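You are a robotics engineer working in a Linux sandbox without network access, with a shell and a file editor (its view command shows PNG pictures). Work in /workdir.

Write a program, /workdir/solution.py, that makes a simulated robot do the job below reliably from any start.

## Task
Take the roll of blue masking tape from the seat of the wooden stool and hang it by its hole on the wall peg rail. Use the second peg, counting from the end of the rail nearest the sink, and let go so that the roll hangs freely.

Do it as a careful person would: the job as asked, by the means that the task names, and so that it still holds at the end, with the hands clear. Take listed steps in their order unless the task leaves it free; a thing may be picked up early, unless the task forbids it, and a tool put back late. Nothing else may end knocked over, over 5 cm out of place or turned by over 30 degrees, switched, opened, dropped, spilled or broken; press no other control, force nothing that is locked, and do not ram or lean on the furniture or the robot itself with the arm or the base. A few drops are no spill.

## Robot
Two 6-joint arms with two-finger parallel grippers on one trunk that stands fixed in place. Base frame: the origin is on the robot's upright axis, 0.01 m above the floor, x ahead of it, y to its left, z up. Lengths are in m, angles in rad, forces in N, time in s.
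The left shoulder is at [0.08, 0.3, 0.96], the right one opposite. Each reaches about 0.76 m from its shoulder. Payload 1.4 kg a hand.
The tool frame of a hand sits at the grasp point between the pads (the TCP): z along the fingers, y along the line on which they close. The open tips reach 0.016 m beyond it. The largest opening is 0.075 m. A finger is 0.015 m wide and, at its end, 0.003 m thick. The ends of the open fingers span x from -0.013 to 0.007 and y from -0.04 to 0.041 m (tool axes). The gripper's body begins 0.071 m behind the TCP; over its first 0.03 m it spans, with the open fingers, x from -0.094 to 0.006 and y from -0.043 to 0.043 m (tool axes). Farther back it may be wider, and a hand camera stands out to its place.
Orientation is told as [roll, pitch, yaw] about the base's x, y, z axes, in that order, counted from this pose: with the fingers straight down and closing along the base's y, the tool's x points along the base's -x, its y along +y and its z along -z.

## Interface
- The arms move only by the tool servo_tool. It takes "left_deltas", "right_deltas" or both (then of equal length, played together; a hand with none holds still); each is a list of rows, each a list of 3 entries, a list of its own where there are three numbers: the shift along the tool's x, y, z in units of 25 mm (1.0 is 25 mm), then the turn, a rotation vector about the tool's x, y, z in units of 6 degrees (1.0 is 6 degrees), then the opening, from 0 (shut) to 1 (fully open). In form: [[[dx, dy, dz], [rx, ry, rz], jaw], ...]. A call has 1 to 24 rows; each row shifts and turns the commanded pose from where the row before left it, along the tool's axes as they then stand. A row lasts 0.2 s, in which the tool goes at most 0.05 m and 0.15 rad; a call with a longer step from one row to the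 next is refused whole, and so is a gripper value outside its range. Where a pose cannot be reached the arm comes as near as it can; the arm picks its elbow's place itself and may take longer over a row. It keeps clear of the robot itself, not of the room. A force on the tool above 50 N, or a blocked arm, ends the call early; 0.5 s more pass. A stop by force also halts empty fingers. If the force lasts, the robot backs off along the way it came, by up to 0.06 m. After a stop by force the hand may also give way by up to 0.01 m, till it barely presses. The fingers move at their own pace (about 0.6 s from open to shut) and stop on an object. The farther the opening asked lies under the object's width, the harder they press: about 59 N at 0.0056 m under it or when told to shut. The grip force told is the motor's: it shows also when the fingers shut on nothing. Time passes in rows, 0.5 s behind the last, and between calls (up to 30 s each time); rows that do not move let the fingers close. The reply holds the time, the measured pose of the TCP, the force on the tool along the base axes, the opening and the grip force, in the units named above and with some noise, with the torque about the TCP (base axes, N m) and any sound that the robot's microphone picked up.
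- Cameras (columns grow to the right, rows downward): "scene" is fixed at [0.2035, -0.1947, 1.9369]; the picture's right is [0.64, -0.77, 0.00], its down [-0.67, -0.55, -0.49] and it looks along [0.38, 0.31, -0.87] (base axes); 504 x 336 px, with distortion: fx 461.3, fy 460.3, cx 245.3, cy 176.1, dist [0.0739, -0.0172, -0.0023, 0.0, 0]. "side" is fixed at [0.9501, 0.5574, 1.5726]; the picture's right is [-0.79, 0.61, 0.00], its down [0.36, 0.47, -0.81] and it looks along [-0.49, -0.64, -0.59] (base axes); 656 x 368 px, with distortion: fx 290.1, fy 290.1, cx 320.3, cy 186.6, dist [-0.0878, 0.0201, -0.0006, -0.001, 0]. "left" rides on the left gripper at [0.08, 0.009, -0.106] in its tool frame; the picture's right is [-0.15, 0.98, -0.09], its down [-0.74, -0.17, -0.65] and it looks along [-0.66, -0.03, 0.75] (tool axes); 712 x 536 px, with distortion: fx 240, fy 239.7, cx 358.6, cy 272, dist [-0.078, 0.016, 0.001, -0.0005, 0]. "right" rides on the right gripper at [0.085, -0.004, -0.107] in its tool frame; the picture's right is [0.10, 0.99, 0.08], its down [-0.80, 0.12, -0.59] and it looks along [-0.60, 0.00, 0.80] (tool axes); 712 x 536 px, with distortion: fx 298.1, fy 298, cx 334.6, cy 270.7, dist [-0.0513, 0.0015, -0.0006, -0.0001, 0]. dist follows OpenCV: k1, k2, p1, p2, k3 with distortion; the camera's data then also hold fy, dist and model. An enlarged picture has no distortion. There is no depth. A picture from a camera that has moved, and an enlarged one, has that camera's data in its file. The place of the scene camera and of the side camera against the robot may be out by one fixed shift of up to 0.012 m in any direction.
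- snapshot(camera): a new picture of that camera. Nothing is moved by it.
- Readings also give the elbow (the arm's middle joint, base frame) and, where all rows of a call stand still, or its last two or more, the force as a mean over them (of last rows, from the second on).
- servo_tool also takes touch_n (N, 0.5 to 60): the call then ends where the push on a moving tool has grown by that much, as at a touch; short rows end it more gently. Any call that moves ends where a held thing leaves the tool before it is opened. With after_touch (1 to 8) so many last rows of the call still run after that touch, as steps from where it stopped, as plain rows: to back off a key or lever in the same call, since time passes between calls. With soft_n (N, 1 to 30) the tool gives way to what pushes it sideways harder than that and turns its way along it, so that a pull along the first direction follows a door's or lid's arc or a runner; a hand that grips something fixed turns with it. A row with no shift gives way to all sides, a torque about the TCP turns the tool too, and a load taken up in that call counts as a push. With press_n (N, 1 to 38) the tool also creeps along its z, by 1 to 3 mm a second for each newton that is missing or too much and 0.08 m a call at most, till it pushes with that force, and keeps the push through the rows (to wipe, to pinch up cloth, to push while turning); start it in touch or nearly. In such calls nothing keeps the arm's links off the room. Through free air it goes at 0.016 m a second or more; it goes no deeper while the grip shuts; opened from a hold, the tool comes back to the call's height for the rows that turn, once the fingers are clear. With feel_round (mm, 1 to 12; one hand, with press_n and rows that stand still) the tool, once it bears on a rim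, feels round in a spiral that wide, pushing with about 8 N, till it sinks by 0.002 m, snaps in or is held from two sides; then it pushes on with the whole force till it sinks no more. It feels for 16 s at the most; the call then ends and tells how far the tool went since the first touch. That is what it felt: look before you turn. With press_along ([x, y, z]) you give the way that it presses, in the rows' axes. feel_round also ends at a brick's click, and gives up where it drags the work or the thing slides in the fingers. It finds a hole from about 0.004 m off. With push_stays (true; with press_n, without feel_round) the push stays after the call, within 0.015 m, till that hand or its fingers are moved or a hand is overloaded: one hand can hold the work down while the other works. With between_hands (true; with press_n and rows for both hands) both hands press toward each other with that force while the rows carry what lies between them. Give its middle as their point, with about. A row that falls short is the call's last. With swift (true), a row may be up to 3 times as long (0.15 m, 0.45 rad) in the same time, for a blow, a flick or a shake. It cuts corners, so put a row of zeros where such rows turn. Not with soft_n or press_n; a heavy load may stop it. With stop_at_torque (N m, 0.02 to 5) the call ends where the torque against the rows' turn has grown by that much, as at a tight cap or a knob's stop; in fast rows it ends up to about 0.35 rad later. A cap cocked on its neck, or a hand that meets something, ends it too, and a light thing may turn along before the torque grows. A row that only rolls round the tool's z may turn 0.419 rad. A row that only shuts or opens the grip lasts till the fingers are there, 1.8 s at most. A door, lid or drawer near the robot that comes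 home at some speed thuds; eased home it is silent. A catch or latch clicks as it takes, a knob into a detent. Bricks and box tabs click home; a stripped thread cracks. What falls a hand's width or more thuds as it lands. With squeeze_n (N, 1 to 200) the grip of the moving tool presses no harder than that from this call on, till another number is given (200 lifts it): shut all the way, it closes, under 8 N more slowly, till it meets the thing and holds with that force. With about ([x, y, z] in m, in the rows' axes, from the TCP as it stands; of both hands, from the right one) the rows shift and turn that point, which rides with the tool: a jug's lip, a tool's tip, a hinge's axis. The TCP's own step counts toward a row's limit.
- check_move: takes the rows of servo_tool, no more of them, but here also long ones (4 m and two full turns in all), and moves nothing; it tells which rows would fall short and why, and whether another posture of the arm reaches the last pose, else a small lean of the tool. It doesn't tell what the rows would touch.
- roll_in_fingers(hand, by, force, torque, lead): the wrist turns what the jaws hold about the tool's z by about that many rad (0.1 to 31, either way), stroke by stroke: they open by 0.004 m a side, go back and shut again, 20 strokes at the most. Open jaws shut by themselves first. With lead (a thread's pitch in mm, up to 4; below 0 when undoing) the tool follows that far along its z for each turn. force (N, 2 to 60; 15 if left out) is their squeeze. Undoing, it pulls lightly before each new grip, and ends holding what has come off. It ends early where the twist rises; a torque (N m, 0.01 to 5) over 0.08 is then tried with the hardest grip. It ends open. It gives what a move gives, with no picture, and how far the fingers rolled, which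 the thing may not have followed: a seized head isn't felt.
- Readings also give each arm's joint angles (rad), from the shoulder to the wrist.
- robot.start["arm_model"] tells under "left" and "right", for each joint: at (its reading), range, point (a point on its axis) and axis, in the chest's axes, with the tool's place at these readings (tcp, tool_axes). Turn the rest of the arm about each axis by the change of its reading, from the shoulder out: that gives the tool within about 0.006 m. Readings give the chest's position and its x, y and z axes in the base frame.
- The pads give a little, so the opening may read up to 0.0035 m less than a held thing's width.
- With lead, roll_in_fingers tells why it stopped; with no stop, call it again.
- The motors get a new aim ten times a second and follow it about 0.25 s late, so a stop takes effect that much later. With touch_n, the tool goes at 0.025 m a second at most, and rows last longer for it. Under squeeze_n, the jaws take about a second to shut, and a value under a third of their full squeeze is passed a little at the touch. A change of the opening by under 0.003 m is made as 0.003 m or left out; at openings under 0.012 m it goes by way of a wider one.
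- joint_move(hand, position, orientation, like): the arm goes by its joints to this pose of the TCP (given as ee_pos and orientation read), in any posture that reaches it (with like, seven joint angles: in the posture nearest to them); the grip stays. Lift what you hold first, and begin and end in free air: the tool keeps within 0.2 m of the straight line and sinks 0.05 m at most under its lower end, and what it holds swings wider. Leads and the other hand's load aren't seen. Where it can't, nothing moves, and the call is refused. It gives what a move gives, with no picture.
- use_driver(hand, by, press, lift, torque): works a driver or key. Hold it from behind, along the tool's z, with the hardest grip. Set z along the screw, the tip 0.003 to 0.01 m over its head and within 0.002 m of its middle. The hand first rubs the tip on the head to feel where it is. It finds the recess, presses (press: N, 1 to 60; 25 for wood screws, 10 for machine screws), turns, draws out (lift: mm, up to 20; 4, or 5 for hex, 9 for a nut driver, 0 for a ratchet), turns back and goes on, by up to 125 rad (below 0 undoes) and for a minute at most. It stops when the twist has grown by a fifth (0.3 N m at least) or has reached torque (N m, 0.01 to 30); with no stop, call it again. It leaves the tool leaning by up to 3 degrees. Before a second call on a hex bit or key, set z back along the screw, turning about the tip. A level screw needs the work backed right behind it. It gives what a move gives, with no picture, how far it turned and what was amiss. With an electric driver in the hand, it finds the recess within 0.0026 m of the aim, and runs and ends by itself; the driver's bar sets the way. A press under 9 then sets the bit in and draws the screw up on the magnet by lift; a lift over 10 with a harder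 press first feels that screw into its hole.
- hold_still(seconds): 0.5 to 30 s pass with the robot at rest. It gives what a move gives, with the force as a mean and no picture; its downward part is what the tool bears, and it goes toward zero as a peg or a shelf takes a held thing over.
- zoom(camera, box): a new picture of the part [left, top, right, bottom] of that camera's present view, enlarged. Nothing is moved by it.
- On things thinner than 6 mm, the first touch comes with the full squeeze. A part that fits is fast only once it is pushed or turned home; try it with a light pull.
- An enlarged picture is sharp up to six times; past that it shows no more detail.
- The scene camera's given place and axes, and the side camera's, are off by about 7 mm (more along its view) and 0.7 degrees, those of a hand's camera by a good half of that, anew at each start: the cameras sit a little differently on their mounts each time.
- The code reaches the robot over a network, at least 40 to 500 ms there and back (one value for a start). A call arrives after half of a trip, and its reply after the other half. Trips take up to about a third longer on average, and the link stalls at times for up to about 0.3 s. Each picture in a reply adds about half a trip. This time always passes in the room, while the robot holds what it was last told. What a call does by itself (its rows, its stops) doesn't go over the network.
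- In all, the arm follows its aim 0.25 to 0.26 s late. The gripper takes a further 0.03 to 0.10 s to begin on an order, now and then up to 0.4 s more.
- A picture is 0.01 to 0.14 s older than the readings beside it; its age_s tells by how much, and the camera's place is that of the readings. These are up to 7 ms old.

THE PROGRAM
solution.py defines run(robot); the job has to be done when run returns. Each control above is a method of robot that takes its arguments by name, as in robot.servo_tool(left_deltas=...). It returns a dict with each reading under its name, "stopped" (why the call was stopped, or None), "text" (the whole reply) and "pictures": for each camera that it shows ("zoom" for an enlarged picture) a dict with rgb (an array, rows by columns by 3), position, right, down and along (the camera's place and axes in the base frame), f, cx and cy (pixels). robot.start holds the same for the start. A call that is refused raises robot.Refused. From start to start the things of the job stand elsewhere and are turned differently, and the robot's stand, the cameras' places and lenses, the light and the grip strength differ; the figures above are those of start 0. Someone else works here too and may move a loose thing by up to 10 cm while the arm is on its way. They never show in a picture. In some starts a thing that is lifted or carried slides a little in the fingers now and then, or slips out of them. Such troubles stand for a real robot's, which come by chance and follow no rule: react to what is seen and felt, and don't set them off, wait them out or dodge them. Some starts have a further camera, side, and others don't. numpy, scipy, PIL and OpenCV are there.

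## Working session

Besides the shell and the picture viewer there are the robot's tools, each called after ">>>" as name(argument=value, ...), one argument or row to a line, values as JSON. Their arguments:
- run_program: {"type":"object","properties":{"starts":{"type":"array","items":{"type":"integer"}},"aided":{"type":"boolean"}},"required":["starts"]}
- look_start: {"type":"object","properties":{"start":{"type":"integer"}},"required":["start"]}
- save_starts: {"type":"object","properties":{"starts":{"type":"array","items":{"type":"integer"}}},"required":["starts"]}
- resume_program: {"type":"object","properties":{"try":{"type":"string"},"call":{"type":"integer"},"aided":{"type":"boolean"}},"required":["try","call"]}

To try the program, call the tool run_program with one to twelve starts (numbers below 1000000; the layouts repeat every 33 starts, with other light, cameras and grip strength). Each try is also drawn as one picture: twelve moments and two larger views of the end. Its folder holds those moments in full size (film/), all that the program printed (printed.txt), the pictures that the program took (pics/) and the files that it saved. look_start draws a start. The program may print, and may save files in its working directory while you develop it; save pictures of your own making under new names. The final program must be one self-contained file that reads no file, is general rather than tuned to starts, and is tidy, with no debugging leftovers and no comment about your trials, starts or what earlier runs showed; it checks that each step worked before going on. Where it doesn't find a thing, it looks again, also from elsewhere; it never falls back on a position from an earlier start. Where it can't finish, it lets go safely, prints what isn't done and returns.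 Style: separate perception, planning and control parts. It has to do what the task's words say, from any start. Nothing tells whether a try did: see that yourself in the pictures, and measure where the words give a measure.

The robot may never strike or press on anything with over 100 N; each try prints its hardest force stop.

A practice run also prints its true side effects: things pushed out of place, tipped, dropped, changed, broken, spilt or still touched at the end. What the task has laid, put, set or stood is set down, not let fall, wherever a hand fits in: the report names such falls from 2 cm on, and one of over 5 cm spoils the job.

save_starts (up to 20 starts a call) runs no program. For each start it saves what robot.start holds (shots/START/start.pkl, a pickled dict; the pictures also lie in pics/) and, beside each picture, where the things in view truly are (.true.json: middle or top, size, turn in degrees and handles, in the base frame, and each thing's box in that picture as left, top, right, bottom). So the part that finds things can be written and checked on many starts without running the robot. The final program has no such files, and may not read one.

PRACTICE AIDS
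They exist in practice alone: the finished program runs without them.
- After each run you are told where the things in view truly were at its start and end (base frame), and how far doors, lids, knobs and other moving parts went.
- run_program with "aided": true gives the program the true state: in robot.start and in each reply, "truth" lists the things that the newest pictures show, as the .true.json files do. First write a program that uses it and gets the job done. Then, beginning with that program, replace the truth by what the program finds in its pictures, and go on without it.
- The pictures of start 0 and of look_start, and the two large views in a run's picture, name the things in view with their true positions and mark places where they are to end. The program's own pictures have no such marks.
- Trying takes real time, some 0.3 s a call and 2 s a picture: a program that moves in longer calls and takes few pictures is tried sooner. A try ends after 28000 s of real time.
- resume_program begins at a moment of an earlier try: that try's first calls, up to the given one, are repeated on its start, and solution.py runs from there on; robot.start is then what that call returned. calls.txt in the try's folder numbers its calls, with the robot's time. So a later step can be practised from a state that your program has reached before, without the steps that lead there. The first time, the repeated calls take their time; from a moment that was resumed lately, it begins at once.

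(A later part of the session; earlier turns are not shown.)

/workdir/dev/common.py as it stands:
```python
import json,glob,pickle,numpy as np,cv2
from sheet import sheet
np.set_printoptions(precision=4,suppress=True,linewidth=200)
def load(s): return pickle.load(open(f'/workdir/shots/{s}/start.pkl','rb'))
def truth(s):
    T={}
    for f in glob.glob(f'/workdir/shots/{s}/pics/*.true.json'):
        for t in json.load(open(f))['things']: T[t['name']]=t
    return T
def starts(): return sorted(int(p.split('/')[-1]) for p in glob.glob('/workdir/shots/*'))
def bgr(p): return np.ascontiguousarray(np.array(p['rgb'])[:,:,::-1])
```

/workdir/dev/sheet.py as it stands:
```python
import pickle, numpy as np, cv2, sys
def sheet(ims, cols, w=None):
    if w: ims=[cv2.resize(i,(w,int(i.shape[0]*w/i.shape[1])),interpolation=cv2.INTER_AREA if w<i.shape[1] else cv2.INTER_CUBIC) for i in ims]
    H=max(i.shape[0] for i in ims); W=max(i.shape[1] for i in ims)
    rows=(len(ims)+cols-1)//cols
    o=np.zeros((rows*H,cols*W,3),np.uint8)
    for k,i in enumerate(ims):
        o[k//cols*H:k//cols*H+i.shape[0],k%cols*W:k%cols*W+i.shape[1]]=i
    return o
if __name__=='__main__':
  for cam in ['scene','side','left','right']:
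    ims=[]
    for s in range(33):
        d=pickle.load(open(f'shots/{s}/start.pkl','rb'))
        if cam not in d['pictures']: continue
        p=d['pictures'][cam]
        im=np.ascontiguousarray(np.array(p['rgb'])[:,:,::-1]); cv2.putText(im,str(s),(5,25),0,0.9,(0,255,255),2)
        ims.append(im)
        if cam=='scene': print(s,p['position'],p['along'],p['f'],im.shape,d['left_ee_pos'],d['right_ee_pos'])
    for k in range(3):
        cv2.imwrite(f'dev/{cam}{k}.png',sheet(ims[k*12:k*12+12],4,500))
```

```bash
cd /workdir/dev; cat > kin.py <<'E'
import numpy as np
from scipy.spatial.transform import Rotation as Rot
UP=np.array([0,0,1.])
def rot(v):
    v=np.asarray(v,float); return Rot.from_rotvec(v.reshape(-1,3)).as_matrix().reshape(v.shape[:-1]+(3,3))
def rotvec(R): return Rot.from_matrix(R.reshape(-1,3,3)).as_rotvec().reshape(R.shape[:-2]+(3,))
class Kin:
    def __init__(s,start,hand):
        m=start['arm_model'][hand]; live=np.linalg.norm(m['axis'],axis=1)>0.5; s.live=live
        c=np.array(start['chest position'])
        s.at=np.array(m['at'])[live]; s.lo,s.hi=np.array(m['range'])[live].T
        s.pt=np.array(m['point'])[live]+c; ax=np.array(m['axis'])[live]; s.ax=ax/np.linalg.norm(ax,axis=1,keepdims=True)
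        s.tcp=np.array(m['tcp'])+c; s.R0=Rot.from_matrix(np.array(m['tool_axes']).T).as_matrix()
        s.K=[np.cross(np.eye(3),a) for a in s.ax]
    def fk(s,q):
        N=len(q); R=np.tile(np.eye(3),(N,1,1)); t=np.zeros((N,3)); P=[];A=[]
        for j in range(6):
            p=R@s.pt[j]+t; P.append(p); A.append(R@s.ax[j]); d=(q[:,j]-s.at[j])[:,None,None]
            R=R@(np.eye(3)+np.sin(d)*s.K[j]+(1-np.cos(d))*(s.K[j]@s.K[j])); t=p-R@s.pt[j]
        return R@s.tcp+t,R@s.R0,np.stack(P,1),np.stack(A,1)
    def ik(s,p,R,it=25):
        q=np.tile([0,0.5,1.2,0,1.57,0],(len(p),1)).astype(float)
        w=p-0.17*R[:,:,2]-s.pt[0]; q[:,0]=np.arctan2(w[:,1],w[:,0])*s.ax[0,2]; q[:,3]=-np.arcsin(R[:,2,2].clip(-1,1))*0.7
        for i in range(it):
            p1,R1,P,A=s.fk(q)
            er=0.5*np.cross(R1,R,axis=1).sum(2)
            e=np.concatenate([p-p1,0.3*er],1)
            J=np.concatenate([np.cross(A,p1[:,None]-P),0.3*A],2)
            dq=np.linalg.solve(J@J.transpose(0,2,1)+1e-4*np.eye(6),(J@e[:,:,None]))[:,:,0]
            dq*=np.minimum(1,0.5/np.abs(dq).max(1,keepdims=True).clip(1e-9))
            q=np.clip(q+dq,s.lo,s.hi)
        p1,R1,P,A=s.fk(q)
        return q,(np.linalg.norm(p1-p,axis=1)<0.001)&(np.abs(R1-R).max((1,2))<0.01)
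E
cat > feas.py <<'E'
from common import *; from kin import *
import itertools,sys
mis=float(sys.argv[1])
for s in range(33):
    d=load(s); T=truth(s); t=T['second peg rail hook']; tp=T['masking tape']; sc=(t['top'][2]-tp['centre'][2])/0.563
    a=np.radians(t['yaw']); u=np.array([np.cos(a),np.sin(a),0]); n=np.cross(u,UP); line=f'{s} {sc:.2f}'
    for hand in ['left','right']:
        k=Kin(d,hand); best=None
        for tau in [0,10,-10,20,-20,30,-30,40,-40,50,-50,60,-60]:
            for side in (1,-1):
                Ry=rot([0,np.radians(tau),0]); c=Ry.T@np.array([0,side*0.048*sc,0.0075])
                phi=np.radians(np.arange(0,360,10)); Rg=rot(phi[:,None]*UP)@np.diag([-1,1,-1.])@Ry
                pg=tp['centre']-Rg@c; q,ok=k.ik(pg,Rg); q2,ok2=k.ik(pg+0.06*UP,Rg); g=ok&ok2&(q[:,2]>0.35)
                if not g.any(): continue
                B=np.array([-UP,np.cross(-n,-UP),-n]).T
                M=[np.eye(3)]+[rot(np.radians(mis)*(np.cos(b)*UP+np.sin(b)*u)) for b in np.arange(8)*np.pi/4 if mis]
                Rh=np.concatenate([m@B@rot(phi[:,None]*UP)@Ry for m in M]); ph=np.array(t['top'])-0.02*UP-Rh@c
                q,ok=k.ik(ph,Rh); q2,ok2=k.ik(ph+0.04*n+0.02*UP,Rh); h=ok&ok2&(q[:,2]>0.35)
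                if h.any(): best=(tau,side,int(g.sum()),sorted(set((np.where(h)[0]%36*10).tolist()))[::3]); break
            if best: break
        line+=f' | {hand} {best}'
    print(line)
E
python3 feas.py 0 > f0.txt & python3 feas.py 12 > f12.txt; wait; cat f0.txt f12.txt
```

```text
0 0.95 | left (0, 1, 11, [10, 40, 70, 100]) | right (-60, 1, 3, [270, 300, 330])
1 1.05 | left None | right (20, 1, 1, [90, 120])
2 1.02 | left (0, 1, 15, [20, 50, 80, 110]) | right (-50, 1, 9, [310])
3 1.02 | left (0, 1, 24, [40, 70, 100]) | right (10, -1, 1, [140])
4 0.97 | left (0, 1, 25, [0, 30, 60, 90, 250]) | right (10, 1, 3, [60, 90, 120, 150])
5 0.93 | left (0, 1, 6, [30, 60, 90]) | right (40, -1, 1, [90, 120, 150])
6 0.97 | left (0, 1, 5, [0, 30, 60, 90]) | right (-50, 1, 3, [280, 310, 340])
7 1.07 | left (0, 1, 15, [50, 80, 110]) | right None
8 0.94 | left (0, 1, 4, [0, 30, 60, 90, 250, 280, 310, 340]) | right (-40, 1, 5, [290, 320])
9 0.96 | left (0, 1, 13, [10, 40, 70, 100]) | right (-40, 1, 7, [270, 300, 330])
10 0.95 | left (0, 1, 7, [0, 30, 60, 90]) | right (10, 1, 1, [40, 70, 100, 130])
11 0.93 | left (0, 1, 21, [0, 30, 60, 90, 250, 280, 310, 340]) | right (10, 1, 1, [60, 90, 120])
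12 1.05 | left None | right (30, 1, 1, [90, 120, 150])
13 0.96 | left (0, 1, 25, [0, 30, 60, 90]) | right (10, 1, 2, [80, 110])
14 0.92 | left (0, 1, 25, [0, 30, 60, 90, 250, 280, 310, 340]) | right (10, 1, 1, [30, 60, 90, 120, 150])
15 0.96 | left (0, 1, 5, [20, 50, 80, 110]) | right (-60, 1, 2, [270, 300, 330])
16 1.07 | left None | right (10, 1, 3, [80, 110])
17 1.04 | left (10, 1, 4, [110]) | right None
18 0.94 | left (0, 1, 6, [0, 30, 60, 90]) | right (-50, 1, 5, [270, 300, 330])
19 0.95 | left (0, 1, 22, [0, 30, 60, 90, 250, 280, 310, 340]) | right (0, 1, 2, [10, 40, 70, 100])
20 0.93 | left (0, 1, 13, [0, 30, 60, 90, 330]) | right (0, 1, 8, [0, 30, 60, 90, 340])
21 1.04 | left (-30, 1, 15, [0, 30, 60]) | right (-60, 1, 3, [290, 320, 350])
22 1.07 | left None | right (20, 1, 7, [120])
23 1.07 | left None | right (20, 1, 1, [80, 110])
24 1.08 | left None | right (0, 1, 6, [90])
25 1.03 | left (-30, 1, 14, [20]) | right (-60, 1, 9, [310])
26 1.03 | left None | right (10, 1, 4, [100])
27 1.06 | left None | right (10, 1, 4, [110])
28 1.06 | left (10, 1, 13, [110]) | right (20, -1, 1, [150])
29 0.94 | left (0, 1, 7, [0, 30, 60, 90, 250, 280, 310, 340]) | right (-50, 1, 6, [270, 300, 330])
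30 0.92 | left (0, 1, 10, [40, 70, 100]) | right (30, 1, 1, [40, 70, 100, 130, 160])
31 1.07 | left None | right (0, 1, 25, [0, 30, 60, 90])
32 1.06 | left (0, 1, 25, [70, 100]) | right (-50, 1, 6, [320])
0 0.95 | left (0, 1, 11, [0, 30, 60, 90, 120, 270, 300, 330]) | right (-60, 1, 3, [260, 290, 320])
1 1.05 | left None | right (20, 1, 1, [60, 90, 120])
2 1.02 | left (0, 1, 15, [0, 30, 60, 90, 120, 270, 300, 330]) | right (-40, 1, 5, [300, 330])
3 1.02 | left (0, 1, 24, [0, 30, 60, 90, 120, 350]) | right (10, 1, 1, [50, 80, 110, 140])
4 0.97 | left (0, 1, 25, [0, 30, 60, 90, 120, 270, 300, 330]) | right (0, 1, 3, [0, 30, 60, 90, 120, 150])
5 0.93 | left (0, 1, 6, [0, 30, 60, 90, 120, 350]) | right (40, -1, 1, [80, 110, 140, 170])
6 0.97 | left (0, 1, 5, [0, 30, 60, 90, 120, 270, 300, 330]) | right (-50, 1, 3, [0, 290, 320, 350])
7 1.07 | left (0, 1, 15, [0, 30, 60, 90, 120]) | right None
8 0.94 | left (0, 1, 4, [0, 30, 60, 90, 120, 270, 300, 330]) | right (-40, 1, 5, [0, 290, 320, 350])
9 0.96 | left (0, 1, 13, [0, 30, 60, 90, 120, 270, 300, 330]) | right (-40, 1, 7, [240, 280, 310, 340])
10 0.95 | left (0, 1, 7, [0, 30, 60, 90, 120, 270, 300, 330]) | right (10, 1, 1, [0, 30, 60, 90, 120, 150, 340])
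11 0.93 | left (0, 1, 21, [0, 30, 60, 90, 120, 260, 290, 320, 350]) | right (10, 1, 1, [20, 50, 80, 110, 140])
12 1.05 | left None | right (30, 1, 1, [70, 100, 130, 160])
13 0.96 | left (0, 1, 25, [0, 30, 60, 90, 120, 270, 300, 330]) | right (10, 1, 2, [40, 70, 100, 130])
14 0.92 | left (0, 1, 25, [0, 30, 60, 90, 120, 260, 290, 320, 350]) | right (10, 1, 1, [0, 30, 60, 90, 120, 150, 320, 350])
15 0.96 | left (0, 1, 5, [0, 30, 60, 90, 120, 270, 300, 330]) | right (-60, 1, 2, [260, 290, 320, 350])
16 1.07 | left None | right (0, 1, 2, [30, 60, 90, 120])
17 1.04 | left (0, 1, 6, [60, 90, 120]) | right None
18 0.94 | left (0, 1, 6, [0, 30, 60, 90, 120, 270, 300, 330]) | right (-50, 1, 5, [250, 280, 310, 340])
19 0.95 | left (0, 1, 22, [0, 30, 60, 90, 120, 270, 300, 330]) | right (0, 1, 2, [0, 30, 60, 90, 120, 330])
20 0.93 | left (0, 1, 13, [0, 30, 60, 90, 120, 270, 300, 330]) | right (0, 1, 8, [0, 30, 60, 90, 120, 300, 330])
21 1.04 | left (0, 1, 6, [70, 100]) | right (-60, 1, 3, [0, 300, 330])
22 1.07 | left None | right (10, 1, 7, [90, 120])
23 1.07 | left None | right (20, 1, 1, [60, 90, 120])
24 1.08 | left None | right (0, 1, 6, [20, 50, 80, 110, 140])
25 1.03 | left (0, 1, 5, [90]) | right (-50, 1, 7, [300, 330])
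26 1.03 | left None | right (0, 1, 4, [30, 60, 90, 120])
27 1.06 | left None | right (0, 1, 4, [40, 70, 100])
28 1.06 | left (0, 1, 21, [60, 90, 120]) | right (10, 1, 1, [80, 110])
29 0.94 | left (0, 1, 7, [0, 30, 60, 90, 120, 270, 300, 330]) | right (-50, 1, 6, [260, 290, 320])
30 0.92 | left (0, 1, 10, [0, 30, 60, 90, 120, 330]) | right (30, 1, 1, [20, 50, 80, 110, 140])
31 1.07 | left None | right (0, 1, 25, [0, 30, 60, 90, 120, 290, 320, 350])
32 1.06 | left (0, 1, 25, [30, 60, 90, 120]) | right (-50, 1, 6, [300, 330])
```

```bash
cd /workdir/dev
cat > p0_geo.py <<'E'
"""Hang the roll of blue masking tape from the stool on the second peg of the wall rail.

The fixed cameras give the rail and the roll roughly. One hand pinches the roll's wall, with one
finger in the hole, and its own camera guides it both onto the roll and over the peg.
"""
from dataclasses import dataclass, replace
from functools import cached_property
import copy
import itertools

import cv2
import numpy as np
from scipy import ndimage
from scipy.optimize import least_squares
from scipy.spatial.transform import Rotation

X, Y, Z = np.eye(3)

# Shapes at scale 1; the scale of the workplace is measured in the pictures.
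# Rail axes: x along the rail away from the sink, which is built in to the left of someone who
# faces the rail; y into the wall; z up. The origin is where the first peg leaves the board.
PEG_COUNT = 6
TARGET_PEG = 1
PEG_PITCH = 0.1264
PEG_HEIGHT = 1.313
PEG_AXIS = np.array([0.0, -np.cos(0.13), np.sin(0.13)])
SHAFT_RADIUS = 0.007
KNOB_AT = 0.0735
KNOB_RADIUS = 0.0117
BOARD_DEPTH = 0.017
BOARD_HALF_HEIGHT = 0.0425
BOARD_OVERHANG = 0.061
ROLL_RADIUS = 0.0561
SCALE_RANGE = (0.86, 1.14)

# The roll's other measures, as shares of its outer radius.
CORE_SHARE = 0.72
HOLE_SHARE = 0.68
HALF_WIDTH_SHARE = 0.223


class Trouble(Exception):
    """A step did not work."""


# ----------------------------------------------------------------------------------------------
# Geometry
# ----------------------------------------------------------------------------------------------

def norm(v):
    return np.linalg.norm(v, axis=-1)


def unit(v):
    return v / np.maximum(norm(v), 1e-12)[..., None]


def turn(vector):
    """Rotation matrices of rotation vectors."""
    vector = np.array(vector, float)
    return Rotation.from_rotvec(vector.reshape(-1, 3)).as_matrix().reshape(vector.shape + (3,))


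def turn_vector(matrix):
    return Rotation.from_matrix(matrix).as_rotvec()


@dataclass(frozen=True)
class Pose:
    """A frame, or a stack of frames: origin and axes (as columns) in the parent frame."""
    pos: np.ndarray
    axes: np.ndarray

    def __matmul__(self, other):
        return Pose(self.point(other.pos), self.axes @ other.axes)

    def __getitem__(self, index):
        return Pose(self.pos[index], self.axes[index])

    def point(self, local):
        return self.pos + (self.axes @ np.asarray(local)[..., None])[..., 0]

    def local(self, point):
        return (point - self.pos) @ self.axes

    def inverse(self):
        return Pose(-self.pos @ self.axes, self.axes.T)

    def shifted(self, shift):
        return Pose(self.pos + shift, self.axes)

    def nudged(self, step):
        """Shifted by step[:3] and turned about its own origin by step[3:], in parent axes."""
        return Pose(self.pos + step[:3], turn(step[3:]) @ self.axes)

    def step_to(self, other):
        return np.r_[other.pos - self.pos, turn_vector(other.axes @ self.axes.T)]


E
cat > p1_perc.py <<'E'
# ----------------------------------------------------------------------------------------------
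# Perception
# ----------------------------------------------------------------------------------------------

class Picture:
    """A camera picture with the geometry of its camera."""

    def __init__(self, data):
        self.rgb = np.asarray(data["rgb"], np.float32)
        self.size = np.array(self.rgb.shape[1::-1])
        axes = np.array([data["right"], data["down"], data["along"]], float).T
        self.pose = Pose(np.array(data["position"], float), turn(turn_vector(axes)))
        self.focal = np.array([data["f"], data.get("fy", data["f"])], float)
        self.middle = np.array([data["cx"], data["cy"]], float)
        self.dist = np.array(data.get("dist", np.zeros(5)), float)

    def taken_from(self, pose):
        other = copy.copy(self)
        other.pose = pose
        return other

    def project(self, points):
        """Pixels of points; those behind or far beside the camera land outside the picture."""
        seen = self.pose.local(points)
        x, y = np.moveaxis(seen[..., :2] / np.maximum(seen[..., 2:], 1e-3), -1, 0)
        k1, k2, p1, p2, k3 = self.dist
        r = np.minimum(x * x + y * y, 5.0)
        gain = 1 + r * (k1 + r * (k2 + r * k3)) + 2 * np.clip(p1 * y + p2 * x, -0.1, 0.1)
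        return np.stack([x * gain + p2 * r, y * gain + p1 * r], -1) * self.focal + self.middle

    def rays(self, pixels):
        flat = (np.reshape(pixels, (-1, 1, 2)) - self.middle) / self.focal
        flat = cv2.undistortPoints(flat, np.eye(3), self.dist)[:, 0]
        return unit(np.c_[flat, np.ones(len(flat))] @ self.pose.axes.T)

    def holds(self, pixels, margin=2):
        return np.all((pixels >= margin) & (pixels <= self.size - 1 - margin), axis=-1)

    def trace(self, points, tangents):
        """Pixels of an outline, and its unit normals there (to the left of the tangents)."""
        pixels = self.project(points)
        along = unit(self.project(points + 1e-4 * tangents) - pixels)
        return pixels, np.stack([along[..., 1], -along[..., 0]], -1)

    @cached_property
    def log_colour(self):
        return np.log(cv2.GaussianBlur(self.rgb, (0, 0), 0.8) + 12)

    @cached_property
    def blueness(self):
        return self.log_colour @ np.float32([-0.85, -0.15, 1.0])

    @cached_property
    def slopes(self):
        """Colour gradients along columns and rows, in units of the picture's grain."""
        both = np.dstack([cv2.Sobel(self.log_colour, cv2.CV_32F, 1, 0),
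                          cv2.Sobel(self.log_colour, cv2.CV_32F, 0, 1)])
        return both / max(np.percentile(norm(both), 35), 0.02)

    def contrast(self, pixels, directions):
        """Strength of the change of colour along the given directions."""
        both = sample(self.slopes, pixels)
        return norm(both[..., :3] * directions[..., :1] + both[..., 3:] * directions[..., 1:])

    def edge_match(self, pixels, normals):
        """Near 1 on a clear edge with that normal, 0 on average anywhere else."""
        across = self.contrast(pixels, normals) ** 2
        along = self.contrast(pixels, normals[..., ::-1] * [1, -1]) ** 2
        return self.holds(pixels) * (across - along) / (across + along + 4.0)

    def blue_drop(self, pixels, normals):
        """How much less blue the picture gets along the normals."""
        return (sample(self.blueness, pixels - 1.5 * normals)
                - sample(self.blueness, pixels + 1.5 * normals))


def sample(image, pixels):
    """Values of an image between its pixels."""
    where = [pixels[..., 1], pixels[..., 0]]
    if image.ndim == 2:
        return ndimage.map_coordinates(image, where, order=1, mode="nearest")
    return np.stack([sample(image[..., k], pixels) for k in range(image.shape[2])], -1)


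def nearest_edges(strength, pixels, normals, reach):
    """Pixels of the strongest edge within reach along each normal, and its strength."""
    offsets = np.linspace(-reach, reach, 2 * int(3 * reach) + 1)
    probes = pixels[:, None] + offsets[:, None] * normals[:, None]
    values = strength(probes, np.broadcast_to(normals[:, None], probes.shape))
    peaks = np.zeros_like(values)
    inner = values[:, 1:-1]
    peaks[:, 1:-1] = inner * ((inner >= values[:, :-2]) & (inner >= values[:, 2:]))
    best = np.argmax(peaks * np.exp(-(offsets / reach) ** 2), axis=1)
    rows = np.arange(len(pixels))
    return probes[rows, best], peaks[rows, best]


def fit_outline(draw, strength, least, start, spread, reaches):
    """Parameters that lay an outline on a picture's edges.

    draw(parameters) gives the outline's pixels, normals and visibility. Edges weaker than
    least are ignored, and spread tells how far from zero each parameter is expected to lie.
    """
    best = np.array(start, float)
    for reach in reaches:
        pixels, normals, visible = draw(best)
        edges, values = nearest_edges(strength, pixels, normals, reach)
        use = visible & (values > least)
        gaps = np.sum((edges - pixels) * normals, -1)[use]
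        effect = np.stack([np.sum((draw(best + step)[0] - pixels) * normals, -1)[use] / 1e-3
                           for step in 1e-3 * np.diag(spread)], -1)
        change = np.zeros(len(best))
        for _ in range(6):
            weights = 1 / (1 + ((gaps - effect @ change) / (0.25 * reach)) ** 2)
            change = np.linalg.solve(effect.T * weights @ effect + 4 * np.eye(len(best)),
                                     effect.T * weights @ gaps - 4 * best / spread)
        best = best + change * spread
    return best


@dataclass(frozen=True)
class Rail:
    """The peg rail: its frame (see the rail axes above) and its scale."""
    pose: Pose
    scale: float

    def point(self, local):
        return self.pose.point(self.scale * np.asarray(local))

    def on_peg(self, peg, distance):
        return self.point(peg * PEG_PITCH * X + distance * PEG_AXIS)

    def renumbered(self, first):
        """The same line of pegs, beginning at the place that is now numbered first."""
        return replace(self, pose=Pose(self.on_peg(first, 0.0), self.pose.axes))

    def _draw(self, picture, points, tangents, visible):
        pixels, normals = picture.trace(self.point(points), tangents @ self.pose.axes.T)
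        return pixels, normals, visible & picture.holds(pixels)

    def draw_pegs(self, picture, pegs):
        """Pixels, normals and visibility of the pegs' outlines, a row for each peg."""
        eye = self.pose.local(picture.pose.pos) / self.scale
        roots = np.array(pegs)[:, None, None] * PEG_PITCH * X
        knobs = roots + KNOB_AT * PEG_AXIS
        sight = unit(knobs - eye)
        across = unit(np.cross(sight, PEG_AXIS))
        outward = np.cross(across, sight)
        angles = np.linspace(-2.1, 2.1, 12)[:, None]
        stations = np.tile(np.linspace(0.008, 0.05, 6), 2)[:, None]
        sides = np.repeat([-1, 1], 6)[:, None]
        knob = knobs + KNOB_RADIUS * (np.cos(angles) * outward + np.sin(angles) * across)
        shaft = roots + stations * PEG_AXIS + sides * SHAFT_RADIUS * across
        tangents = [np.cos(angles) * across - np.sin(angles) * outward,
                    np.broadcast_to(PEG_AXIS, shaft.shape)]
        clear_of_knob = norm(np.cross(shaft - knobs, sight)) > 1.1 * KNOB_RADIUS
        return self._draw(picture, np.hstack([knob, shaft]), np.hstack(tangents),
                          np.hstack([np.ones_like(clear_of_knob), clear_of_knob]))

    def draw_board(self, picture, pegs):
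        """The same for the upper and lower outline of the board around each peg."""
        eye = self.pose.local(picture.pose.pos) / self.scale
        sides = np.repeat([-1, 1], 6)[:, None]
        along = np.array(pegs)[:, None, None] + np.tile(np.linspace(-0.4, 0.4, 6), 2)[:, None]
        points = (along * PEG_PITCH * X + sides * BOARD_HALF_HEIGHT * Z
                  + (sides * eye[2] > BOARD_HALF_HEIGHT) * BOARD_DEPTH * Y)
        return self._draw(picture, points, np.broadcast_to(X, points.shape), True)

    def draw(self, picture, pegs=range(PEG_COUNT)):
        """Pegs and board as one outline."""
        parts = zip(self.draw_pegs(picture, pegs), self.draw_board(picture, pegs))
        return [np.concatenate(np.hstack(part)) for part in parts]

    def evidence(self, picture, pegs):
        """For each place, how much the picture speaks for (+) or against (-) a peg there."""
        pixels, normals, visible = self.draw(picture, pegs)
        votes = visible * (picture.edge_match(pixels, normals) - 0.25)
        return votes.reshape(len(pegs), -1).mean(axis=1)


def bright_spots(picture, count=160):
    """Pixels of the clearest bright spots of about a knob's size."""
    size = KNOB_RADIUS * picture.focal[0] / max(1.2 * (picture.pose.pos[2] - PEG_HEIGHT), 0.7)
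    smooth = cv2.GaussianBlur(picture.log_colour.mean(axis=2), (0, 0), 0.6 * size)
    xx, xy, yy = (cv2.Sobel(smooth, cv2.CV_32F, 2 - k, k) for k in range(3))
    bulge = -(xx + yy) / 2 - 0.8 * np.hypot((xx - yy) / 2, xy)
    rows, columns = np.nonzero(bulge == ndimage.maximum_filter(bulge, int(2 * size) + 1))
    best = np.argsort(-bulge[rows, columns])[:count]
    return np.c_[columns[best], rows[best]].astype(float)


def rails_through_spots(picture):
    """Every rail that has two bright spots as neighbouring knobs and faces the robot."""
    eye = picture.pose.pos
    rays = picture.rays(bright_spots(picture))
    rays = rays[rays[:, 2] < -0.1]
    knob = KNOB_AT * PEG_AXIS
    for a, b in itertools.permutations(rays / -rays[:, 2:], 2):
        drop = PEG_PITCH / np.hypot(*(b - a)[:2])
        scale = eye[2] / (PEG_HEIGHT + knob[2] + drop)
        if SCALE_RANGE[0] < scale < SCALE_RANGE[1]:
            axes = turn(np.arctan2(b[1] - a[1], b[0] - a[0]) * Z)
            pose = Pose(eye + scale * (drop * a - axes @ knob), axes)
            if pose.local(np.zeros(3))[1] < -0.2:
                yield Rail(pose, scale)


def fit_rail(picture, guess, pegs):
    """The level rail near the guess that fits a fixed camera's picture best."""
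    eye = picture.pose.pos

    def varied(p):
        scale = guess.scale + p[3]
        sight = guess.pose.pos + [p[0], p[1], 0] - eye
        root = eye + sight * (PEG_HEIGHT * scale - eye[2]) / sight[2]
        return Rail(Pose(root, turn(p[2] * Z) @ guess.pose.axes), scale)

    return varied(fit_outline(lambda p: varied(p).draw(picture, pegs), picture.contrast, 2.0,
                              np.zeros(4), np.array([0.02, 0.02, 0.1, 0.05]), (4, 3, 2)))


def find_peg_line(picture):
    """The row of pegs in a fixed camera's picture, numbered from any of them, or None."""
    near, places = range(-1, 3), range(1 - PEG_COUNT, PEG_COUNT)
    guesses = sorted(rails_through_spots(picture),
                     key=lambda rail: -np.maximum(rail.evidence(picture, near), -0.15).sum())
    best, most = None, 0.6
    for guess in guesses[:10]:
        rail = fit_rail(picture, fit_rail(picture, guess, range(2)), near)
        rail = fit_rail(picture, rail, places)
        support = np.maximum(rail.evidence(picture, places), 0).sum()
        if support > most:
            best, most = rail, support
    return best


def count_pegs(rail, pictures):
    """The rail numbered from its sink end, and by how much that count beats any other."""
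    places = range(-PEG_COUNT, 2 * PEG_COUNT)
    evidence = sum(rail.evidence(picture, places) for picture in pictures)
    totals = np.convolve(evidence, np.ones(PEG_COUNT), "valid")
    second, best = np.argsort(totals)[-2:]
    return rail.renumbered(places[best]), totals[best] - totals[second]


E
cat > build.sh <<'E'
#!/bin/bash
cd /workdir/dev; cat $(ls p[0-9]_*.py) > core.py
if [ "$1" = dbg ]; then cat core.py dbg.py > ../solution.py; elif [ "$1" = final ]; then cp core.py ../solution.py; elif [ -n "$1" ]; then cat core.py $@ > ../solution.py; fi
E
chmod +x build.sh; ./build.sh
cat >> common.py <<'E'
def true_rail(T):
    import core as C
    t=T['second peg rail hook']; sc=(t['top'][2]-T['masking tape']['centre'][2])/0.563
    ax=C.turn(np.radians(t['yaw'])*C.Z)
    return C.Rail(C.Pose(np.array(t['top'])-sc*ax@(C.PEG_PITCH*C.X+0.0335*C.PEG_AXIS),ax),sc)
def overlay(pic,draws,k=1):
    im=cv2.resize(np.ascontiguousarray(pic.rgb[:,:,::-1]).astype(np.uint8),None,fx=k,fy=k,interpolation=cv2.INTER_CUBIC)
    for (px,n,v),col in zip(draws,[(0,255,0),(0,0,255),(255,255,0),(0,255,255)]):
        for q in px[v]: cv2.circle(im,tuple(np.round(((q+.5)*k-.5)*16).astype(int)),14,col,-1,cv2.LINE_AA,4)
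    return im
def label(im,t): cv2.putText(im,str(t),(5,22),0,0.7,(0,255,255),2); return im
E
cat > t_rail.py <<'E'
from common import *; from core import *; import time,sys
from multiprocessing import Pool
def one(s):
    d=load(s); tr=true_rail(truth(s)); p=Picture(d['pictures']['scene']); t=time.time()
    r=find_peg_line(p)
    if r is None: return s,None
    r,m=count_pegs(r,[p])
    e=tr.pose.axes.T@(r.on_peg(1,0.0335)-tr.on_peg(1,0.0335))
    return s,np.r_[e*1000,np.degrees(tr.pose.step_to(r.pose)[5]),100*(r.scale/tr.scale-1),m,time.time()-t],r.evidence(p,range(-2,7))
if __name__=='__main__':
    np.set_printoptions(precision=2)
    E=[]
    for o in Pool(2).map(one,starts()):
        if o[1] is None: print(o); continue
        if len(sys.argv)>1 or o[1][5]<0.1 or np.abs(o[1][:3]).max()>30: print(*o)
        if np.abs(o[1][:3]).max()<50: E.append(o[1])
    print(len(E),np.mean(E,0),np.std(E,0),np.abs(E).max(0))
E
OMP_NUM_THREADS=1 python3 t_rail.py all
```

```text
0 [-1.15 -0.73  1.88  0.42 -0.69  0.13  1.93] [-0.3  -0.23  0.13  0.17  0.21  0.23  0.    0.    0.  ]
1 [-10.22   5.66  -4.66   0.48  -0.13   0.01   1.58] [ 0.   -0.01  0.2   0.22  0.3   0.23  0.02  0.    0.  ]
2 [-5.81 -0.41 10.65 -0.09  0.11  0.    1.97] [ 0.   -0.    0.16  0.21  0.29  0.3   0.1   0.    0.  ]
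3 [-2.03  8.41 -5.56 -1.38 -1.04  0.49  1.53] [-0.15 -0.22  0.49  0.48  0.53  0.59  0.57  0.5   0.  ]
4 [-4.65 -5.94  3.56 -0.02  0.52  0.2   1.87] [ 0.   -0.2   0.54  0.54  0.59  0.49  0.    0.    0.  ]
5 [-5.41 -2.02 -1.81  0.71 -0.7   0.52  1.94] [-0.31 -0.29  0.51  0.56  0.63  0.64  0.53  0.66 -0.  ]
6 [-12.42  -0.86  -2.7    0.04  -0.36   0.55   1.79] [-0.25 -0.27  0.55  0.54  0.51  0.43  0.55  0.54  0.  ]
7 [ 14.14   7.24 -17.36   0.21  -0.97   0.36   1.01] [ 0.   -0.24  0.5   0.52  0.57  0.6   0.5   0.12  0.  ]
8 [-5.1  -3.78  2.4   0.63 -0.08  0.28  2.05] [ 0.   -0.07  0.57  0.51  0.59  0.55  0.66  0.22  0.  ]
9 [-2.14  3.84 -1.29 -0.04 -0.62  0.19  1.84] [ 0.   -0.19  0.48  0.61  0.59  0.57  0.18  0.    0.  ]
10 [ -7.78  -6.7  -16.82  -0.49  -1.49   0.25   2.06] [-0.13 -0.25  0.52  0.51  0.56  0.59  0.22  0.    0.  ]
11 [-1.54  4.41 -6.97  0.27  0.21  0.02  2.63] [ 0.   -0.16  0.15  0.22  0.26  0.35  0.07 -0.13  0.01]
12 [-9.61  5.14  1.65 -0.26  0.73  0.07  1.56] [ 0.   -0.08  0.07  0.23  0.24  0.39  0.45  0.    0.  ]
13 [-4.15  5.22 -7.04  1.02 -0.41  0.36  1.98] [ 0.   -0.3   0.54  0.53  0.58  0.54  0.58  0.06  0.  ]
14 [-126.48    8.58   -4.04    0.3     0.02    0.      2.33] [0.   0.   0.   0.57 0.56 0.57 0.58 0.5  0.  ]
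15 [-0.54  4.49  1.01 -0.37 -0.38  0.28  2.26] [-0.04 -0.28  0.56  0.66  0.66  0.64  0.47  0.    0.  ]
16 [ 0.74  1.75  0.14  0.83 -0.06  0.18  1.44] [ 0.   -0.18  0.53  0.54  0.5   0.04  0.    0.    0.  ]
17 [-11.72  15.43  -5.16   1.06  -1.14   0.01   1.81] [ 0.   -0.01  0.58  0.49  0.57  0.62  0.02  0.    0.  ]
18 [ 1.27  5.77  0.57  0.62 -0.02  0.57  2.07] [ 0.   -0.21  0.5   0.51  0.65  0.64  0.55  0.46 -0.07]
19 [-11.6    7.21   3.08   0.34   0.71   0.13   2.11] [ 0.   -0.13  0.5   0.51  0.51  0.62  0.46  0.    0.  ]
20 [-9.39  7.22 -2.03  0.11  0.29  0.    2.66] [0.   0.   0.49 0.5  0.56 0.49 0.   0.   0.  ]
21 [-107.6    -1.87   -0.4     0.24   -0.11    0.01    1.43] [0.   0.   0.01 0.46 0.58 0.57 0.47 0.52 0.  ]
22 [-0.23  5.87  1.13  0.38  0.48  0.26  1.21] [-0.09 -0.26  0.57  0.63  0.63  0.24  0.    0.    0.  ]
23 [ 3.63  9.24 -7.73  0.11 -0.24  0.12  1.37] [ 0.   -0.12  0.51  0.41  0.36  0.02  0.    0.    0.  ]
24 [-147.69   -4.38   -7.14    0.24   -0.71    0.      1.09] [0.   0.   0.   0.43 0.58 0.53 0.63 0.49 0.  ]
25 [ -0.06  -3.53 -14.86   0.01  -0.69   0.26   1.44] [ 0.   -0.26  0.44  0.53  0.57  0.55  0.    0.    0.  ]
26 [  6.18   4.09 -14.36  -0.7   -1.19   0.12   1.57] [ 0.   -0.12  0.52  0.54  0.53  0.64  0.    0.    0.  ]
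27 [-16.95   5.68  -0.52   0.16   0.04   0.     1.57] [0.   0.   0.1  0.22 0.33 0.14 0.   0.   0.  ]
28 [-3.07 -1.56  7.56 -0.08  0.29  0.12  1.55] [ 0.   -0.21  0.12  0.28  0.26  0.31  0.31  0.02  0.  ]
29 [ 2.9  13.56 -4.87 -0.23  0.27  0.58  1.83] [-0.02 -0.27  0.57  0.54  0.54  0.62  0.55  0.54 -0.  ]
30 [ 0.43 -3.9  -6.44 -1.01 -1.3   0.23  2.17] [ 0.   -0.21  0.45  0.62  0.62  0.62  0.58  0.02  0.  ]
31 [-9.29  2.04 -6.96  0.34 -0.35  0.82  0.87] [-0.   -0.25  0.54  0.48  0.47  0.56  0.56  0.61 -0.28]
32 [-3.12 -2.33 -3.14  0.4  -0.53  0.04  1.61] [ 0.   -0.04  0.53  0.53  0.51  0.56  0.09  0.    0.  ]
33 [-6.88  8.12 -3.05 -0.51 -1.08  0.71  1.74] [-0.05 -0.25  0.6   0.61  0.59  0.64  0.67  0.66 -0.12]
34 [ 8.99 18.36 -0.53 -0.45  0.16  0.01  1.64] [ 0.   -0.01  0.52  0.57  0.58  0.34  0.    0.    0.  ]
35 [ 5.62 -2.26  3.56 -0.22 -0.41  0.58  1.53] [ 0.   -0.24  0.57  0.57  0.59  0.62  0.65  0.65 -0.01]
36 [ 3.6   3.62  2.01 -1.59 -0.48  0.22  1.66] [ 0.   -0.09  0.5   0.54  0.61  0.63  0.65  0.13  0.  ]
37 [-133.89    0.99   -1.94    0.39    0.09    0.      2.18] [0.   0.   0.   0.55 0.51 0.56 0.58 0.33 0.  ]
38 [10.5  -0.1   1.24  0.43 -0.45  0.31  2.26] [-0.01 -0.31  0.55  0.56  0.57  0.61  0.08  0.    0.  ]
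39 [ -3.38   5.46 -11.78   0.37  -1.07   0.28   2.15] [-0.03 -0.28  0.59  0.67  0.67  0.65  0.18  0.    0.  ]
40 [-12.48   6.43   3.16   0.03   0.49   0.6    1.25] [ 0.   -0.01  0.59  0.61  0.61  0.66  0.63  0.59 -0.24]
41 [-8.89  9.98 -7.25 -0.   -0.87  0.65  2.04] [-0.03 -0.25  0.55  0.56  0.66  0.69  0.6   0.66 -0.09]
44 [-6.35  7.42 -2.12  0.5   0.61  0.15  2.37] [ 0.   -0.16  0.5   0.5   0.55  0.49  0.32 -0.01 -0.02]
55 [-135.75   10.33   -5.54    0.01    0.01    0.      1.5 ] [0.   0.   0.   0.47 0.48 0.51 0.02 0.   0.  ]
57 [-1.14  0.43 -8.33  1.18 -0.8   0.22  1.43] [ 0.   -0.22  0.54  0.51  0.5   0.37  0.16  0.    0.  ]
64 [-11.7    0.05 -16.85  -1.    -1.05   0.07   1.04] [ 0.   -0.07  0.54  0.68  0.66  0.67  0.59  0.    0.  ]
65 [  0.25 -12.75   2.94  -0.22  -0.09   0.06   1.59] [ 0.   -0.16  0.06  0.19  0.23  0.26  0.09  0.    0.  ]
66 [-10.45   2.43   3.07  -0.26  -0.59   0.44   1.94] [-0.01 -0.23  0.54  0.51  0.5   0.45  0.65  0.21  0.  ]
73 [-11.13  -1.95 -12.98   0.04  -0.66   0.48   1.08] [ 0.   -0.15  0.48  0.56  0.61  0.59  0.57  0.46  0.  ]
88 [-9.87  4.9  -9.45 -0.32 -0.26  0.49  1.28] [-0.28 -0.26  0.52  0.56  0.44  0.51  0.51  0.23  0.  ]
90 [ 6.95  1.26 -4.77  0.13 -0.55  0.01  1.32] [ 0.   -0.01  0.52  0.49  0.47  0.47  0.13  0.    0.  ]
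97 [ 0.55 11.53 -5.88 -0.83 -0.27  0.69  0.91] [-0.07 -0.32  0.47  0.36  0.41  0.45  0.52  0.52 -0.23]
99 [ 5.46  4.16 -1.34 -0.57 -0.94  0.24  1.9 ] [ 0.   -0.24  0.61  0.6   0.62  0.51  0.    0.    0.  ]
48 [-3.11  3.28 -3.44  0.   -0.35  0.28  1.72] [6.8  5.79 6.37 0.59 0.57 0.22 0.41] [16.95 18.36 17.36  1.59  1.49  0.82  2.66]
```

```bash
cd /workdir/dev; cat > v_rail.py <<'E'
from common import *; from core import *; import sys
ims=[]
for s in map(int,sys.argv[1:]):
    d=load(s); p=Picture(d['pictures']['scene']); r,m=count_pegs(find_peg_line(p),[p])
    both=np.dstack([cv2.Sobel(p.log_colour, cv2.CV_32F, 1, 0),cv2.Sobel(p.log_colour, cv2.CV_32F, 0, 1)]); print(s,np.percentile(norm(both),35))
    im=overlay(p,[r.draw(p)],3); c=(p.project(r.on_peg(0.5,0.02))*3).astype(int); c=np.clip(c,300,p.size*3-300)
    ims.append(label(im[c[1]-300:c[1]+300,c[0]-300:c[0]+300].copy(),s))
cv2.imwrite('a.png',sheet(ims,3))
E
python3 v_rail.py 0 27 20 8 17 65
```

```text
0 0.1363206
27 0.10389859
20 0.10697449
8 0.07715639
17 0.12817264
65 0.1288549
```

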